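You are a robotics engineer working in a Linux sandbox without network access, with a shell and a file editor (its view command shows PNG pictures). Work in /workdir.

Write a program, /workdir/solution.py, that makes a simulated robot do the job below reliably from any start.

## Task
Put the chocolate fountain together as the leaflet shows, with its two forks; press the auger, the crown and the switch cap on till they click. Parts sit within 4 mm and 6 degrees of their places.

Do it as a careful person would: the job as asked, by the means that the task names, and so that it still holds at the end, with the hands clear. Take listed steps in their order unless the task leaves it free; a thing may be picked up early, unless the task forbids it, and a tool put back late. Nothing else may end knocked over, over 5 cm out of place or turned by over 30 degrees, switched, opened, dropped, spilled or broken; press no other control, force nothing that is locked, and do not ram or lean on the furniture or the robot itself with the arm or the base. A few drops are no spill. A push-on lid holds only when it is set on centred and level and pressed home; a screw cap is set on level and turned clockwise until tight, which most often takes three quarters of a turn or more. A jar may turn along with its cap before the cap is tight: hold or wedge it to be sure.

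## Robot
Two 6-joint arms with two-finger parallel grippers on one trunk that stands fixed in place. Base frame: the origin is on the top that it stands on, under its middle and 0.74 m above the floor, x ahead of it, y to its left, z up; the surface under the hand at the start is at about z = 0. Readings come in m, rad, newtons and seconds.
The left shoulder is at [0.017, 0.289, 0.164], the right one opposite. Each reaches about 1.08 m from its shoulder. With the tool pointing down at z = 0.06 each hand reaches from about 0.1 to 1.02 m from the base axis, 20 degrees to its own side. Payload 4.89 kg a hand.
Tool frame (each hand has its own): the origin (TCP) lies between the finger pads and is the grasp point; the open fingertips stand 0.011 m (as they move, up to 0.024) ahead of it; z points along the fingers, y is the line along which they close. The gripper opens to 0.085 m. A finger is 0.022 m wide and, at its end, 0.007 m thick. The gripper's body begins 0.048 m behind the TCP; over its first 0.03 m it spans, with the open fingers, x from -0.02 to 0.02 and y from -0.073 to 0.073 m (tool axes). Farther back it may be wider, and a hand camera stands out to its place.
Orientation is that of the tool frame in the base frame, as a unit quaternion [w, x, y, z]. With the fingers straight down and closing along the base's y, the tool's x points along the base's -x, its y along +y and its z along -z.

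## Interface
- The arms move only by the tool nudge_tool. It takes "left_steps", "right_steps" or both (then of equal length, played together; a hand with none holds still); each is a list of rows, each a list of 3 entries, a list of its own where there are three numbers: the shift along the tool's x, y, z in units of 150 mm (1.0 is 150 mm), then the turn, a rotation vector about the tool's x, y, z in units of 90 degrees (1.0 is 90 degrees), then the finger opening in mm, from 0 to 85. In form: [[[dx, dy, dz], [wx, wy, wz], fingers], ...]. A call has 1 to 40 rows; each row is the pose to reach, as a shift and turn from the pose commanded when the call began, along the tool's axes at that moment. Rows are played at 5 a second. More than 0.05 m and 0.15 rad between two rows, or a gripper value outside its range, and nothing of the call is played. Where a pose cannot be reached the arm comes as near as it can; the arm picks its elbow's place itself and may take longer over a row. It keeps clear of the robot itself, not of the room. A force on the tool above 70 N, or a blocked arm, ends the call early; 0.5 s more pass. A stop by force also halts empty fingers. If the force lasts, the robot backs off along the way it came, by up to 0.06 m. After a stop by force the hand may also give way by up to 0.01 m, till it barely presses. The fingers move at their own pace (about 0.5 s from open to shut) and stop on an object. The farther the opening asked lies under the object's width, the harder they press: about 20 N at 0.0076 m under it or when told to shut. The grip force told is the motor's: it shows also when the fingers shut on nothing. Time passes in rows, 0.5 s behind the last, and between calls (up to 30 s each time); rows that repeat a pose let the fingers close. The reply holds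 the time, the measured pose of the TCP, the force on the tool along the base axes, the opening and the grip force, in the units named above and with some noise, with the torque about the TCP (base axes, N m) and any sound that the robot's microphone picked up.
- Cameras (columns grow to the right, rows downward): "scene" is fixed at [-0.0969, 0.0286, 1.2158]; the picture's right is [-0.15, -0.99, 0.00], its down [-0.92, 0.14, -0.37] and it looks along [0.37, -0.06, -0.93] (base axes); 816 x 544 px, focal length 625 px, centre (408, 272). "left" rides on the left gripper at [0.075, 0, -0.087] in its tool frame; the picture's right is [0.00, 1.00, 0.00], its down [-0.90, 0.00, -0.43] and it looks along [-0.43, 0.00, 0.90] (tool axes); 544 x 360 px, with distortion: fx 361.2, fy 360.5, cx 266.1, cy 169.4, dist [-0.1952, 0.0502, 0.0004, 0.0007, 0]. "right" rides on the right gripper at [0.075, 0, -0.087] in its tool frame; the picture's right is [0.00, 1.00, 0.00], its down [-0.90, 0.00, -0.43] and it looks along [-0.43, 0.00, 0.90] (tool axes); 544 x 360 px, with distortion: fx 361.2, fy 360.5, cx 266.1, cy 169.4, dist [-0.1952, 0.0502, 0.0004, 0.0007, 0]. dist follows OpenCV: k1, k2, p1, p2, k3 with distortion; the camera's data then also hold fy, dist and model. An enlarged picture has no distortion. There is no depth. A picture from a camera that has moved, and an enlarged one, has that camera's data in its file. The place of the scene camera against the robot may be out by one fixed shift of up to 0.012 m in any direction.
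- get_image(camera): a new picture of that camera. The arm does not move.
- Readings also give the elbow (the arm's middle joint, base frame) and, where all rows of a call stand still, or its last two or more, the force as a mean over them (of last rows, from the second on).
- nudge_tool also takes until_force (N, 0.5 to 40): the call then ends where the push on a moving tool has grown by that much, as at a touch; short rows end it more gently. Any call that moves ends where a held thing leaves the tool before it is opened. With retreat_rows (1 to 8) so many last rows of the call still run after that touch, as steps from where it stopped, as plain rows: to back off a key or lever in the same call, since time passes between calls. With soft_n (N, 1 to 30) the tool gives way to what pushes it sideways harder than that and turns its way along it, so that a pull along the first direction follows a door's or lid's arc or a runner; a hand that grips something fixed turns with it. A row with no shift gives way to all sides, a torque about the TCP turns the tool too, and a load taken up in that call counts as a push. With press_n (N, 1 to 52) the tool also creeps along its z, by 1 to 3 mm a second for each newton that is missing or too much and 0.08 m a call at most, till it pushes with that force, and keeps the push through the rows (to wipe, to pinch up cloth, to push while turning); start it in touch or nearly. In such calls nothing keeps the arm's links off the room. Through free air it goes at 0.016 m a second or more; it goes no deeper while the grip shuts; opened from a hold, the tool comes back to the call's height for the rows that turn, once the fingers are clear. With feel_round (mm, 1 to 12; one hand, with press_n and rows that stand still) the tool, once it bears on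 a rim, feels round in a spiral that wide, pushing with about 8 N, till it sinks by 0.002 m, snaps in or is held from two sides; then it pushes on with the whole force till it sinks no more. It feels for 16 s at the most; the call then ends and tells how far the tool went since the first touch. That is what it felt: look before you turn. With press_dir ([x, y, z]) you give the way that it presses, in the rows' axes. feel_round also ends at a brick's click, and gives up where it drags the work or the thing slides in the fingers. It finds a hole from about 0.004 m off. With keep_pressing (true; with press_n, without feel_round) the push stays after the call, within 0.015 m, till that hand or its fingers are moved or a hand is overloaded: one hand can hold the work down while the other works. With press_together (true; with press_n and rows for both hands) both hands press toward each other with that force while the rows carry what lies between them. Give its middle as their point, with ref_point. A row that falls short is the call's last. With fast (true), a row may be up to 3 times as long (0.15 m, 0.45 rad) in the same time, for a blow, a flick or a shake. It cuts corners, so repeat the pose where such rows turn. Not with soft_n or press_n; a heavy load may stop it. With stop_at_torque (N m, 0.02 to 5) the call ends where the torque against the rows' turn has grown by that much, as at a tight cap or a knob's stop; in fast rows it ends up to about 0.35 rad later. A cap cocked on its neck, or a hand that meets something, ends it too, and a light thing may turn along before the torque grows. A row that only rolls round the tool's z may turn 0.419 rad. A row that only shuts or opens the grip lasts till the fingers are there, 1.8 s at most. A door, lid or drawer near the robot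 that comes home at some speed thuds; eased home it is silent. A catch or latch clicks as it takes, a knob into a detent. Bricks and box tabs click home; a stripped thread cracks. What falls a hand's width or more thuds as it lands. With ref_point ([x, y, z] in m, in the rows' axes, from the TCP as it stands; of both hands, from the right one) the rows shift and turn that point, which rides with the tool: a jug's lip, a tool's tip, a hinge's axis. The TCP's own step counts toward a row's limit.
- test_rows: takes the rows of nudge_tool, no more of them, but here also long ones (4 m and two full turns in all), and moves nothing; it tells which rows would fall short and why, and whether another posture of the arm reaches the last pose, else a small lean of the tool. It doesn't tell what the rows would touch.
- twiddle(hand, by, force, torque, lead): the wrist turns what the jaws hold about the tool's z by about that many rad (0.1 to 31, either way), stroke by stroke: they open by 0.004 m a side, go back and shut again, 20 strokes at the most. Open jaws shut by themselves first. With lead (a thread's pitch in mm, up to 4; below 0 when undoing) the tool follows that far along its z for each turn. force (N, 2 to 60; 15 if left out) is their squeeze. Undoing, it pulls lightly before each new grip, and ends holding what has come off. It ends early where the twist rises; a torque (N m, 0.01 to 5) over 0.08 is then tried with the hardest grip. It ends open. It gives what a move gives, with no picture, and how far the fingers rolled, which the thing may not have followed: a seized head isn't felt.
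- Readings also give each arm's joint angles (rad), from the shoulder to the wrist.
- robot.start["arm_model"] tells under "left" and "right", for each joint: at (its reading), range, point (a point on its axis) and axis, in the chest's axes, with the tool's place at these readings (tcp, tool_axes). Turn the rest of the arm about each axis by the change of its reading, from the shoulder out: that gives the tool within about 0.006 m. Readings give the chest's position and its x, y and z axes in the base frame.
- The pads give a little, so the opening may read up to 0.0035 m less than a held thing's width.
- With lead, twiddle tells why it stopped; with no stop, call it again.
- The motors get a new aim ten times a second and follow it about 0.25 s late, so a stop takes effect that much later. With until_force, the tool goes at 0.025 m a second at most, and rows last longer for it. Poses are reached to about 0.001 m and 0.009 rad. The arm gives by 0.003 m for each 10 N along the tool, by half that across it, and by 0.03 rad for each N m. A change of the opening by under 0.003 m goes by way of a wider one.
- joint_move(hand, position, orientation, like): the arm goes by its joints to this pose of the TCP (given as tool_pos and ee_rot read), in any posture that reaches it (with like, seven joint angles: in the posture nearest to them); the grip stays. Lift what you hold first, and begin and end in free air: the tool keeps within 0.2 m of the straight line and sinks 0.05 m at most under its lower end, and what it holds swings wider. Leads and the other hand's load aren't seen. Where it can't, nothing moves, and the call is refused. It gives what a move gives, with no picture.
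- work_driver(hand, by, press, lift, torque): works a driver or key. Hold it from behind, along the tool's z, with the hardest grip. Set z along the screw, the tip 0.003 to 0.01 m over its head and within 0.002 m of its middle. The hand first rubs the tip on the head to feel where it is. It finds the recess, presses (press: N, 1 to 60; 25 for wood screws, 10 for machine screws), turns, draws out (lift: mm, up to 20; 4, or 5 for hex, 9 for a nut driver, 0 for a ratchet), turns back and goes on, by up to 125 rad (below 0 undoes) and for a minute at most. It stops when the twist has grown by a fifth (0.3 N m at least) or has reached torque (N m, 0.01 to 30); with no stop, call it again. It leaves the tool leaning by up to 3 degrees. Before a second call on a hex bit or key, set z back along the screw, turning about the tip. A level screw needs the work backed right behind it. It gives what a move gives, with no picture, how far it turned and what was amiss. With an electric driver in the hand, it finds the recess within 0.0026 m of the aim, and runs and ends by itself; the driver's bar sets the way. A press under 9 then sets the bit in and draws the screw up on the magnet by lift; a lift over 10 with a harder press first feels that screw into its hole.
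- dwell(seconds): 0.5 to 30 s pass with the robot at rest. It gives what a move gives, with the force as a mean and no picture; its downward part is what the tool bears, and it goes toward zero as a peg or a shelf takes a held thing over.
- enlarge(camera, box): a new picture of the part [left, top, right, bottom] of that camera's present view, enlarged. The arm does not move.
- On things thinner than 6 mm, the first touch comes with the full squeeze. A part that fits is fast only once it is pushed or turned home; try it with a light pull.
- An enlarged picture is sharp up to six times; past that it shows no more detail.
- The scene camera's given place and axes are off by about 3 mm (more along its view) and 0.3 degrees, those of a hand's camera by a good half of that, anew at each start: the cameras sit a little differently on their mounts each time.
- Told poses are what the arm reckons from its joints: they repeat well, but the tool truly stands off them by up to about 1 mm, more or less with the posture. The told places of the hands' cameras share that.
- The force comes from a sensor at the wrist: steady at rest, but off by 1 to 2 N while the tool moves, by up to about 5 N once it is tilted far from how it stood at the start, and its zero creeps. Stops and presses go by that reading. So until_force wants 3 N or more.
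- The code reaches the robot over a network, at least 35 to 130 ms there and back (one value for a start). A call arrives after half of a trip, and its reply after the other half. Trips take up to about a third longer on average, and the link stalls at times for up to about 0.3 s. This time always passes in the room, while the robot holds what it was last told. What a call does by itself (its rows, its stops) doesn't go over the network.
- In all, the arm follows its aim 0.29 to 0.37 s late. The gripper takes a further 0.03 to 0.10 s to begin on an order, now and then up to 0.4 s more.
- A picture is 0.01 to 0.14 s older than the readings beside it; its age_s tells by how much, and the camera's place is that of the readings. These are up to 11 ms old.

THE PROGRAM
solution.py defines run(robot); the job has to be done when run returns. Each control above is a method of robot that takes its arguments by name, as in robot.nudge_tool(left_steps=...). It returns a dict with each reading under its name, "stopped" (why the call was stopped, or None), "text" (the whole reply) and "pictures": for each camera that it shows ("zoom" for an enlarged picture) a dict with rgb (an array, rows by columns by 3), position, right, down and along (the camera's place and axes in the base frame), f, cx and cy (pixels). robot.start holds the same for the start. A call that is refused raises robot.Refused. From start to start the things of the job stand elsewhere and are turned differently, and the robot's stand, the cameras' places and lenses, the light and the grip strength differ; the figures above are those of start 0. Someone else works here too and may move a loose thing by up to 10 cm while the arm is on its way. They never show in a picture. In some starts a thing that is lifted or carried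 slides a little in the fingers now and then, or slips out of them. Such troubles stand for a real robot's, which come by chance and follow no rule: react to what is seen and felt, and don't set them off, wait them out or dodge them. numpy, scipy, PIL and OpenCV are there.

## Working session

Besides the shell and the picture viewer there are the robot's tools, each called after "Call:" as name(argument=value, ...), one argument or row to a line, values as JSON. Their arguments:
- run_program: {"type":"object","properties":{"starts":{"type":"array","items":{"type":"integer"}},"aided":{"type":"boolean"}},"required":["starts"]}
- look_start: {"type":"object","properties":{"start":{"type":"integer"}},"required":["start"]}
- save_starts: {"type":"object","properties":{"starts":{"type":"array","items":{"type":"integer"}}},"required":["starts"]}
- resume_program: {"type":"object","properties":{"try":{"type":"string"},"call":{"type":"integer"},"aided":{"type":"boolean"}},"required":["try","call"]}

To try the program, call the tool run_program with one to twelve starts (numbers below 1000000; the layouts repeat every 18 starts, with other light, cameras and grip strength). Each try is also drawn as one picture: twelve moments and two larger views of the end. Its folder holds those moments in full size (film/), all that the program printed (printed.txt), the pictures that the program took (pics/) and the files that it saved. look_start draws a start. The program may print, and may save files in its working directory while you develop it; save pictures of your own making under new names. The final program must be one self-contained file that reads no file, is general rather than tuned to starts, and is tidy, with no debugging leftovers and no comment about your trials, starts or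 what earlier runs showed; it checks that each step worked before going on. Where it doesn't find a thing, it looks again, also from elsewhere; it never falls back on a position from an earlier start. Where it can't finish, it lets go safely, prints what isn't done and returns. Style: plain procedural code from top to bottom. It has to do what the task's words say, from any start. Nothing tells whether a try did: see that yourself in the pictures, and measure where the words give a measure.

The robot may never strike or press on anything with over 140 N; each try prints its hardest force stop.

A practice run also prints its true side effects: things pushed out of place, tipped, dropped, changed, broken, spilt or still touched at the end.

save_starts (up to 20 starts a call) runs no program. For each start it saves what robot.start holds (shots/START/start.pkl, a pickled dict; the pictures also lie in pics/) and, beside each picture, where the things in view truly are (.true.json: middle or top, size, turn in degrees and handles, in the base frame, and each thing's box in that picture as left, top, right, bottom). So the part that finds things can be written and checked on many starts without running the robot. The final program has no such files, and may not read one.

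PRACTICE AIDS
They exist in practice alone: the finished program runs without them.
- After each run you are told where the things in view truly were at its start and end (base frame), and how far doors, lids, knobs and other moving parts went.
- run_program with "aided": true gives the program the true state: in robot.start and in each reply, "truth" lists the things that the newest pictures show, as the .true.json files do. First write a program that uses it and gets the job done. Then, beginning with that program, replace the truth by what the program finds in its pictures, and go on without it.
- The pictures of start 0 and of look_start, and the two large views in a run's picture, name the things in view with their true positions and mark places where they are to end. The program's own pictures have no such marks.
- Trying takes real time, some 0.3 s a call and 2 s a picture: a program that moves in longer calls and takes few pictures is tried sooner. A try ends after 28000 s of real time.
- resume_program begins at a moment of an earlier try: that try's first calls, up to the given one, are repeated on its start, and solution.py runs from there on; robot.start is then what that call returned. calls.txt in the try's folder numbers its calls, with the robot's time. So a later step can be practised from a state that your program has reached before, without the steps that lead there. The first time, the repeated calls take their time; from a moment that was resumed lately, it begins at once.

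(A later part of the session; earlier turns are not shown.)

```bash
cd /workdir; cat src/80_work.py dev/hook.py dev/off.py dev/show.py dev/mk.sh dev/t1.py dev/ed.py
```

```text
# ---------------------------------------------------------------------------
# Taking and placing
# ---------------------------------------------------------------------------

# The leaflet's steps: what each part goes onto, where on the base, its foot's height over the board once it is
# seated, and the height of what it has to pass over.
STEPS = {"cap": ("switch", SWITCH_AT, 0.014, 0.024),
         "basin": ("motor", NOWHERE, 0.058, 0.081),
         "auger": ("motor", NOWHERE, 0.070, 0.092),
         "tower": ("basin", NOWHERE, 0.062, 0.195),
         "large tier": ("tower", NOWHERE, 0.091, 0.195),
         "middle tier": ("tower", NOWHERE, 0.120, 0.195),
         "small tier": ("tower", NOWHERE, 0.149, 0.195),
         "crown": ("tower", NOWHERE, 0.184, 0.195),
         "green fork": ("sleeve", SLEEVE_AT["green fork"], 0.013, 0.063),
         "yellow fork": ("sleeve", SLEEVE_AT["yellow fork"], 0.013, 0.063)}
CLICKING = ("cap", "auger", "crown")
HOVER = 0.014


def seat_of(name):
    onto, at, foot, _ = STEPS[name]
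    place = WORLD[onto][0] if onto in WORLD else compose(WORLD["base"], (at, EYE))[0]
    return place * [1, 1, 0] + (BOARD_TOP + foot) * UP, EYE


def hover_rise(name):
    return STEPS[name][3] + HOVER - STEPS[name][2]


def held_pose(hand):
    return compose(tool_now(hand), HELD[hand][1])


def tool_for(hand, goal):
    """The tool's pose that brings the held part to a goal by the least turn."""
    axes = held_pose(hand)[1]
    spin = goal[1] @ frame_along(axes[:, 2] @ goal[1]).T @ goal[1].T
    return compose((goal[0], spin @ axes), invert(HELD[hand][1]))


def downward(hand):
    return (-UP @ tool_now(hand)[1]).tolist()


def holding(hand):
    return NOW[hand + "_opening"] > ASKED[hand] + 0.002 and NOW[hand + "_grasp_force"] > 4


def rise_clear(robot, hand):
    """Goes straight up till the hand and its load are clear of things."""
    here = tool_now(hand)
    rises = np.arange(0.03, 0.2, 0.01)
    joints = solve_joints(hand, (here[0] + rises[:, None] * UP, np.broadcast_to(here[1], (len(rises), 3, 3))))
    solved = np.isfinite(joints).all(1)
    if solved.any():
        gaps = np.minimum(free_gap(hand, joints[solved]), TRAVEL_GAP)
        slide(robot, hand, lifted(here, rises[solved][np.argmax(gaps - 0.01 * rises[solved])]), 0.008)


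def take(robot, name, plan, views):
    """Comes down on a part and grips it, provided that it still is where it was seen."""
    _, hand, width, tool, _ = plan
    in_part = compose(invert(WORLD[name]), tool)
    over = lifted(tool, max(extent(name, WORLD[name])[:, 2].max() + 0.045 - tool[0][2], 0.05))
    joints = solve_joints(hand, over)[0]
    if not np.isfinite(joints).all() or not travel(robot, hand, joints, then=line(over, tool, 0.02)):
        return False
    last_look = close_up(robot, hand, extent(name, WORLD[name]), 0.012)
    pose, _ = fit(name, WORLD[name], views + [last_look], slack(1 * MM))
    pose = pose[0] * [1, 1, 0] + WORLD[name][0] * UP, pose[1]
    if fit(name, pose, [last_look], slack(0.5 * MM))[1] < 0.25:
        return False
    WORLD[name], tool = pose, compose(pose, in_part)
    ASKED[hand] = width + SPARE
    slide(robot, hand, lifted(tool, over[0][2] - tool[0][2]))
    if slide(robot, hand, tool, 0.005, until_force=6):
        rise_clear(robot, hand)
        return False
    set_fingers(robot, hand, width - 0.012)
    if not holding(hand) or abs(NOW[hand + "_opening"] - width + 0.001) > 0.004:
        set_fingers(robot, hand, width + SPARE)
        rise_clear(robot, hand)
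        return False
    place, axes = compose(invert(tool_now(hand)), WORLD.pop(name))
    grip_axis = unit(axes[:, 2] * [1, 0, 1])
    HELD[hand] = name, (place * [1, 0, 1], frame_along(grip_axis))
    rise_clear(robot, hand)
    return True


def check_grip(hand, view):
    """Measures how the part sits in the fingers."""
    name, tool = HELD[hand][0], tool_now(hand)
    pose = held_pose(hand)
    pivot = pose[0] + pose[1][:, 2] * ((tool[0] + 0.014 * tool[1][:, 2] - pose[0]) @ pose[1][:, 2])
    near = slack([1 * MM, 0.6 * MM, 1 * MM], [0.2, 0.5], 0, tool[1])
    wide = slack([3 * MM, 0.3 * MM, 4 * MM], [0.3, 7], 0, tool[1])
    fits = [fit(name, start, [view], near, pivot) for start in
            (pose, climb(name, pose, [view], wide, [2 * MM, 1 * MM, 0.5 * MM], pivot)[0])]
    pose, quality = fits[1] if fits[1][1] > fits[0][1] + 0.1 else fits[0]
    if quality > 0.25:
        HELD[hand] = name, compose(invert(tool), pose)
    return quality > 0.25


def carry(robot, hand, goal, rise):
    """Brings the held part upright over a goal."""
    name, grip = HELD[hand]
    puts = round_about(goal, invert(grip))
    merits = ease([hand], puts, NOW[hand + "_opening"] + 0.001, WORLD, rise)[hand]
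    joints = solve_joints(hand, lifted(puts, rise))
    merits -= 0.3 * np.nan_to_num(effort(hand, joints))
    for best in np.argsort(-merits)[:5]:
        put = picked(puts, best)
        if np.isfinite(merits[best]) and holding(hand) and travel(robot, hand, joints[best],
                                                                  then=line(lifted(put, rise), put, 0.02)):
            return True
    return False


def line_up(robot, hand):
    """Measures the held part and what it goes onto in one picture; gives the seat."""
    name = HELD[hand][0]
    onto, at, _, _ = STEPS[name]
    seat = seat_of(name)
    target = WORLD.get(onto) or compose(WORLD["base"], (at, EYE))
    view = close_up(robot, hand, np.r_[extent(name, held_pose(hand)), extent(name, seat)], 0.006)
    check_grip(hand, view)
    found, quality = fit(onto, target, [view], slack([0.8 * MM, 0.8 * MM, 0.3 * MM]))
    return seat[0] + (found[0] - target[0]) * [1, 1, 0] * (quality > 0.3), EYE


def insert(robot, hand, seat):
    """Lowers the held part onto its seat, feeling for the way where it catches."""
    name = HELD[hand][0]
    goal = tool_for(hand, seat)
    settle(robot, hand, lifted(goal, tool_now(hand)[0][2] - goal[0][2] - 0.005))
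    slide(robot, hand, lifted(goal, -0.003), 0.002, until_force=4)
    for _ in range(3):
        left = held_pose(hand)[0][2] - seat[0][2]
        if "click" in NOW["text"] or (left < 0.002 and name not in CLICKING) or not holding(hand):
            break
        NOW.update(robot.nudge_tool(**{hand + "_steps": [[[0, 0, 0], [0, 0, 0], ASKED[hand] / MM]] * 8},
                                    press_n=25 if name in CLICKING else 10, feel_round=3, press_dir=downward(hand)))
    return held_pose(hand)[0][2] - seat[0][2] < 0.003


def let_go(robot, hand):
    name = HELD[hand][0]
    WORLD[name] = held_pose(hand)
    del HELD[hand]
    set_fingers(robot, hand, NOW[hand + "_opening"] + 0.002 + SPARE)
    rise_clear(robot, hand)


def seated(robot, hand, name):
    """Whether a picture shows the part on its seat."""
    seat = seat_of(name)
    view = close_up(robot, hand, extent(name, seat), 0.01)
    pose, quality = fit(name, seat, [view], slack([0.8 * MM, 0.8 * MM, 0.8 * MM], 1))
    WORLD[name] = pose[0] * [1, 1, 0] + seat[0][2] * UP, EYE
    return quality > 0.3


def put_on(robot, name):
    for _ in range(5):
        options = plans(name, list(SIDE), [seat_of(name)], hover_rise(name))
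        hand = options[0][1] if options else "left" if WORLD[name][0][1] > 0 else "right"
        park(robot, OTHER[hand])
        ASKED[hand] = WIDE_OPEN
        views = examine(robot, hand, name)
        if not views:
            look_round(robot, hand, name)
            continue
        if "fork" in name:
            WORLD[name.replace("fork", "holder")] = WORLD[name][0], EYE
        options = plans(name, [hand], [seat_of(name)], hover_rise(name))
        if not options or not take(robot, name, options[0], views):
            continue
        check_grip(hand, close_up(robot, hand, extent(name, held_pose(hand)), 0.008))
        if not carry(robot, hand, seat_of(name), hover_rise(name)):
            return False
        done = insert(robot, hand, line_up(robot, hand))
        let_go(robot, hand)
        return seated(robot, hand, name) and done
    return False


def run(robot):
    NOW.update(robot.start)
    for hand in SIDE:
        ARM_FOOT[hand] = np.array(robot.start["arm_model"][hand]["point"][0]) + robot.start["chest position"] * UP
        LENS[hand] = {key: robot.start["pictures"][hand][key] for key in ("f", "fy", "cx", "cy", "dist")}
        ASKED[hand] = WIDE_OPEN
    WORLD.update({"table": (NOWHERE, EYE), "mast": (NOWHERE, EYE), "back wall": (0.69 * EYE[0], EYE),
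                  "side wall": (0.54 * EYE[1], EYE)})
    views = survey(robot)
    for hand in SIDE:
        learn_wood(hand, views)
    find_room(views)
    find_parts(list(SURE), views)
    for hand in SIDE:
        calibrate(robot, hand)
        park(robot, hand)
    for name in STEPS:
        if not put_on(robot, name):
            print("not done:", name)
            break
    for hand in SIDE:
        park(robot, hand)


# ===== development tracing (not part of the final program) =====
import time as _time, pickle as _pickle, re as _re, traceback as _tb
np.set_printoptions(precision=1, suppress=True, linewidth=220)
_N = [0]; _D = [0]; _CALLS = [0]
_F = open('log.txt', 'w')
def _log(*a): print('%4d %4.0f' % (_CALLS[0], NOW.get('time_s', 0)) + ' ' * _D[0], *a, flush=True, file=_F)
def _p(pose): return '%s t%.1f' % ((np.array(pose[0]) * 1000).round(1), degrees_between(pose[1][:, 2], UP))
def _slim(v): return {k: v[k] for k in v if k not in ('cache', 'log', 'blocked')} | {'blocked': v['blocked'].astype(np.float16)}
def _state():
    return dict(WORLD=dict(WORLD), HELD=dict(HELD), NOW={k: v for k, v in NOW.items() if k != 'pictures'}, ASKED=dict(ASKED), BIAS={k: v.copy() for k, v in BIAS.items()},
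                MOUNT={k: v.copy() for k, v in MOUNT.items()}, WOOD=dict(WOOD), ARM_FOOT=dict(ARM_FOOT), LENS=dict(LENS))
_VIEWS = []
def _dump(tag, **data):
    _N[0] += 1
    with open('d%03d_%s.pkl' % (_N[0], tag.replace(' ', '_')), 'wb') as f: _pickle.dump(dict(state=data.pop('state', None) or _state(), **data), f)
    return _N[0]
def _wrap(fname, show, dump=False):
    inner = globals()[fname]
    def outer(*a, **k):
        n0 = len(_VIEWS); t = _time.process_time(); before = _state() if dump else None
        _D[0] += 1
        try: r = inner(*a, **k)
        finally: _D[0] -= 1
        try:
            text = show(r, *a, **k)
            if text is not None:
                tag = ''
                if dump:
                    names = [x for x in a if isinstance(x, str)]
                    tag = '#%d' % _dump(fname + '_' + '_'.join(names), before=before, views=[_slim(v) for v in (_VIEWS[n0:] or [x for x in a if isinstance(x, dict) and 'rgb' in x])], args=names)
                dt = _time.process_time() - t
                _log(fname, tag, text, '(%.0fs)' % dt if dt > 3 else '')
        except Exception: _tb.print_exc()
        return r
    globals()[fname] = outer
_view_from = view_from
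def view_from(hand, picture):
    v = _view_from(hand, picture); _VIEWS.append(_slim(v)); return v
_Q = []
_fit = fit
def fit(name, pose, *a, **k):
    r = _fit(name, pose, *a, **k); _Q.append('%s q%.2f d%s' % (name, r[1], ((r[0][0] - pose[0]) * 1000).round(1))); return r
def _qs(n):
    return ' | '.join(_Q[-n:])
def _grip(hand):
    p, A = HELD[hand][1]; return 'grip %s ty%.1f tx%.1f' % ((p * 1000).round(1), np.degrees(np.arctan2(A[0, 2], -A[2, 2])), np.degrees(np.arcsin(A[1, 2])))
_R = []
_refine = refine
def refine(*a):
    r = _refine(*a); _R.append('r%.2f q%.2f t%.0f' % (r[1], r[2], degrees_between(r[0][1][:, 2], UP))); return r
def _rs():
    s = ', '.join(_R); _R.clear(); return s
_wrap('survey', lambda r, *a, **k: '', True)
_wrap('find_parts', lambda r, names, *a: '; '.join('%s %s %.2f' % (n, (middle(n, WORLD[n]) * 1000).round(), LEADS[n][0][0]) for n in names if n in WORLD))
_wrap('calibrate', lambda r, robot, hand: '%s mount %s bias %s base %s %s' % (hand, MOUNT[hand] * 1000, BIAS[hand] * 1000, _p(WORLD['base']), _qs(1)), True)
_wrap('examine', lambda r, robot, hand, name: '%s %s %s mid %s: %s' % (hand, name, bool(r), _p((middle(name, WORLD[name]), WORLD[name][1])), _rs()), True)
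_wrap('look_round', lambda r, robot, hand, name: '%s %s %s' % (name, r, _p(WORLD[name])), True)
_wrap('plans', lambda r, name, hands, *a: '%s %s' % (name, 'none' if not r else '%s %.1f' % (r[0][1], r[0][0])) if not r or len(hands) == 1 else None)
_wrap('take', lambda r, robot, name, plan, *a: '%s %s open %.1f/%.1f F%.0f %s %s' % (name, r, NOW[plan[1] + '_opening'] * 1000, plan[2] * 1000, NOW[plan[1] + '_grasp_force'], _qs(2), _grip(plan[1]) if plan[1] in HELD else ''), True)
_wrap('check_grip', lambda r, hand, view: '%s %s %s' % (r, _grip(hand), _qs(2)), True)
_wrap('carry', lambda r, *a: None if r else 'FAILED', True)
_wrap('travel', lambda r, robot, hand, *a, **k: None if r else 'FAILED %s %s' % (hand, NOW['stopped']))
_wrap('line_up', lambda r, robot, hand: 'seat %s part %s %s' % (_p(r), _p(held_pose(hand)), _qs(1)), True)
_wrap('insert', lambda r, robot, hand, seat: '%s off %s' % (r, ((held_pose(hand)[0] - seat[0]) * 1000).round(1) if hand in HELD else None))
_wrap('seated', lambda r, robot, hand, name: '%s %s %s' % (name, r, _qs(1)), True)
_wrap('put_on', lambda r, robot, name: '===== %s %s' % (name, r))
_KEYS = _re.compile(r'^(time_s|left|right|chest)')
class _Robot:
    def __init__(self, robot): self._r = robot; self.start = robot.start; self.Refused = robot.Refused
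    def __getattr__(self, name):
        def call(**k):
            try: r = getattr(self._r, name)(**k)
            except self._r.Refused as e:
                _log('REFUSED', name, e); raise
            _CALLS[0] += 1
            if name == 'test_rows' and 'fall short' in r['text']: _log('test_rows', r['text'][:200].replace('\n', ' '))
            if name in ('nudge_tool', 'dwell'):
                extra = ' / '.join(l for l in r['text'].split('\n') if l.strip() and not _KEYS.match(l))
                opts = {a: b for a, b in k.items() if 'steps' not in a and a != 'press_dir'}
                if extra or r['stopped'] or 'press_n' in k:
                    h = 'left' if 'left_steps' in k else 'right'
                    _log('>', opts, (np.array(r[h + '_tool_pos']) * 1000).round(1), 'F', np.array(r[h + '_force']), 'o%.1f' % (r[h + '_opening'] * 1000), extra[:330])
            return r
        return call
_run = run
def run(robot):
    _run(_Robot(robot))
    _log('cpu %.0f s' % _time.process_time())
import glob,json,pickle,time,sys,os
for f in sorted(glob.glob('/workdir/src/*.py')): exec(compile(open(f).read(),f,'exec'))
sys.path.insert(0,'/workdir/dev')
from mont import mont
np.set_printoptions(precision=4,suppress=True,linewidth=170)
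ARM_FOOT.update(left=np.array([0.06,0.42,0.164]),right=np.array([0.06,-0.42,0.164]))
ASKED.update(left=0.085,right=0.085)
def reset():
    WORLD.clear(); HELD.clear(); WORLD.update(table=(NOWHERE,EYE),mast=(NOWHERE,EYE))
    for h in SIDE: MOUNT[h]=np.zeros(6); BIAS[h]=np.zeros(3)
def set_arm(h,q):
    p,A=tool_poses(h,q); NOW[h+'_tool_pos']=p[0]; NOW[h+'_ee_rot']=np.roll(Rotation.from_matrix(A[0]).as_quat(),1); NOW[h+'_joint angles']=np.insert(q,2,0); NOW[h+'_opening']=0.085
def file_view(f,hand=None):
    hand=hand or ('left' if 'left' in f else 'right')
    c={k:(np.array(v) if isinstance(v,list) else v) for k,v in json.load(open(f[:-4]+'.json')).items()}
    c['rgb']=cv2.imread(f)[...,::-1].copy()
    A=np.array([c['right'],c['down'],c['along']]).T@CAMERA_AXES
    set_arm(hand,solve_joints(hand,(c['position']-A@CAMERA_AT,A))[0]); set_arm(OTHER[hand],np.array([0,-.55,1.75,1.2,1.57,0]))
    return view_from(hand,c)
def draw(view,things,mask=False):
    im=(255*(view['rgb'][...,::-1]/255.)**0.75).astype(np.uint8).copy()
    if mask: im[view['blocked']<1,0]=160
    for n,p in things:
        if n not in PIECES and n not in STRAIGHT or n=='mast': continue
        P=outline(n,p,camera(view)[0])[0]; u,v,d=project(view,P); k=in_sight(view,u,v,d)
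        for a,b in zip(u[k],v[k]): cv2.circle(im,(int(a*16),int(b*16)),9,(0,255,0),-1,cv2.LINE_AA,4)
    return im
NAMES={'fountain basin':'basin','fountain tower':'tower','fountain crown':'crown','switch cap':'cap','fountain base':'base','walnut board':'board','fountain leaflet':'leaflet'}
def truth(s):
    T={}
    for c in ['scene','left','right']:
        for t in json.load(open(f'/workdir/shots/{s%18}/pics/000_{c}.true.json'))['things']:
            T[NAMES.get(t['name'],t['name'])+(str(t['centre']) if 'fork' in t['name'] else '')]=t
    fk=sorted([k for k in T if 'fork' in k],key=lambda k:T[k]['centre'][0])
    if len(fk)==2: T['green fork'],T['yellow fork']=T.pop(fk[0]),T.pop(fk[1])
    return T
def load(path,which='state'):
    if not os.path.exists(path): path=glob.glob(path+'*')[0]
    d=pickle.load(open(path,'rb'))
    for k,v in d[which].items():
        globals()[k].clear(); globals()[k].update(v)
    for v in d['views']:
        v['blocked']=v['blocked'].astype(np.float32); v['cache']={}; v['log']=np.log(cv2.GaussianBlur(v['rgb'].astype(np.float32),(0,0),0.7)+10)
    return d
def dump(run,n,which='state'): return load(glob.glob(f'/workdir/runs/{run}/d{n:03d}_*')[0],which)
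def all_things(): return {**WORLD,**{n:compose(tool_now(h),g) for h,(n,g) in HELD.items()}}
def draw(view,things,mask=False,scale=1):
    im=(255*(view['rgb'][...,::-1]/255.)**0.7).astype(np.uint8).copy()
    if mask: im[view['blocked']<1,0]=160
    if scale!=1: im=cv2.resize(im,None,fx=scale,fy=scale,interpolation=cv2.INTER_CUBIC)
    things=dict(things)
    for n,p in things.items():
        if n not in PIECES and n not in STRAIGHT or n=='mast': continue
        eye=camera(view)[0]; P=outline(n,p,eye)[0]; u,v,d=project(view,P); k=in_sight(view,u,v,d)
        if k.any() and 'dist' not in view: k[k]=unobstructed(P[k],eye,{a:b for a,b in things.items() if a!=n and a in PIECES})
        for a,b in zip(u[k],v[k]): cv2.circle(im,(int(((a+.5)*scale-.5)*16),int(((b+.5)*scale-.5)*16)),12,(0,255,0),-1,cv2.LINE_AA,4)
    return im
exec(open('/workdir/dev/off.py').read())
# show.py cols scale run:n[:k] ...
ims=[]
for a in sys.argv[3:]:
    run,n,*k=a.split(':'); d=dump(run,int(n))
    V=d['views'] if not k else [d['views'][int(j)] for j in k[0].split(',')]
    for v in V:
        im=draw(v,all_things(),scale=float(sys.argv[2])); cv2.putText(im,a,(3,14),0,0.5,(0,255,255),1); ims.append(im)
mont('tmp/a.png',ims,int(sys.argv[1]))
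#!/bin/bash
cd /workdir; cat src/*.py dev/hook.py "$@" > solution.py; python3 -m py_compile solution.py && rm -rf __pycache__
exec(open('/workdir/dev/off.py').read())
for s in map(int,sys.argv[1:]):
    reset(); T=truth(s)
    views=[file_view(f) for f in sorted(glob.glob(f'runs/006_start{s}/pics/*t.png'))[2:]]
    for h in SIDE: learn_wood(h,views)
    t=time.time(); ok=find_room(views); print('start',s,ok,'%.1fs'%(time.time()-t),end=' ')
    print([(n,((WORLD[n][0]-WORLD['base'][0])*1000).round().astype(int).tolist()[:2],round(float(np.degrees(np.arctan2(WORLD[n][1][1,0],WORLD[n][1][0,0]))),1)) for n in ('board','leaflet','back wall','side wall')])
    t=time.time(); find_parts(list(SURE),views); print('  %.1fs'%(time.time()-t))
    for n in SURE:
        if n not in WORLD: print('  ',n,'none'); continue
        F=LEADS[n]; c=middle(n,WORLD[n])
        if n in ('tower','crown','cap') or n not in T or np.linalg.norm(c-T[n]['centre'])>0.008: print('   %-12s'%n,np.round([f[0] for f in F[:4]],2),'err',((c-T[n]['centre'])*1000).round(0) if n in T else c,'tilt %.0f'%degrees_between(WORLD[n][1][:,2],UP),T.get(n,{}).get('tilt'))
    mont(f'tmp/s{s}.png',[draw(v,WORLD.items(),True) for v in unexplained(views,WORLD)],3,True)
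def sub(f,a,b):
    s=open(f).read(); assert a in s,(f,a); open(f,'w').write(s.replace(a,b))
def redef(f,name,new):
    import re
    s=open(f).read()
    m=re.search(r'^(@lru_cache\(None\)\n)?def '+name+r'\(.*?(?=^(def |@lru|# ----|[A-Z_]+ = )|\Z)',s,re.S|re.M); assert m,(f,name)
    open(f,'w').write(s[:m.start()]+(new.strip('\n')+'\n\n\n' if new else '')+s[m.end():])
```

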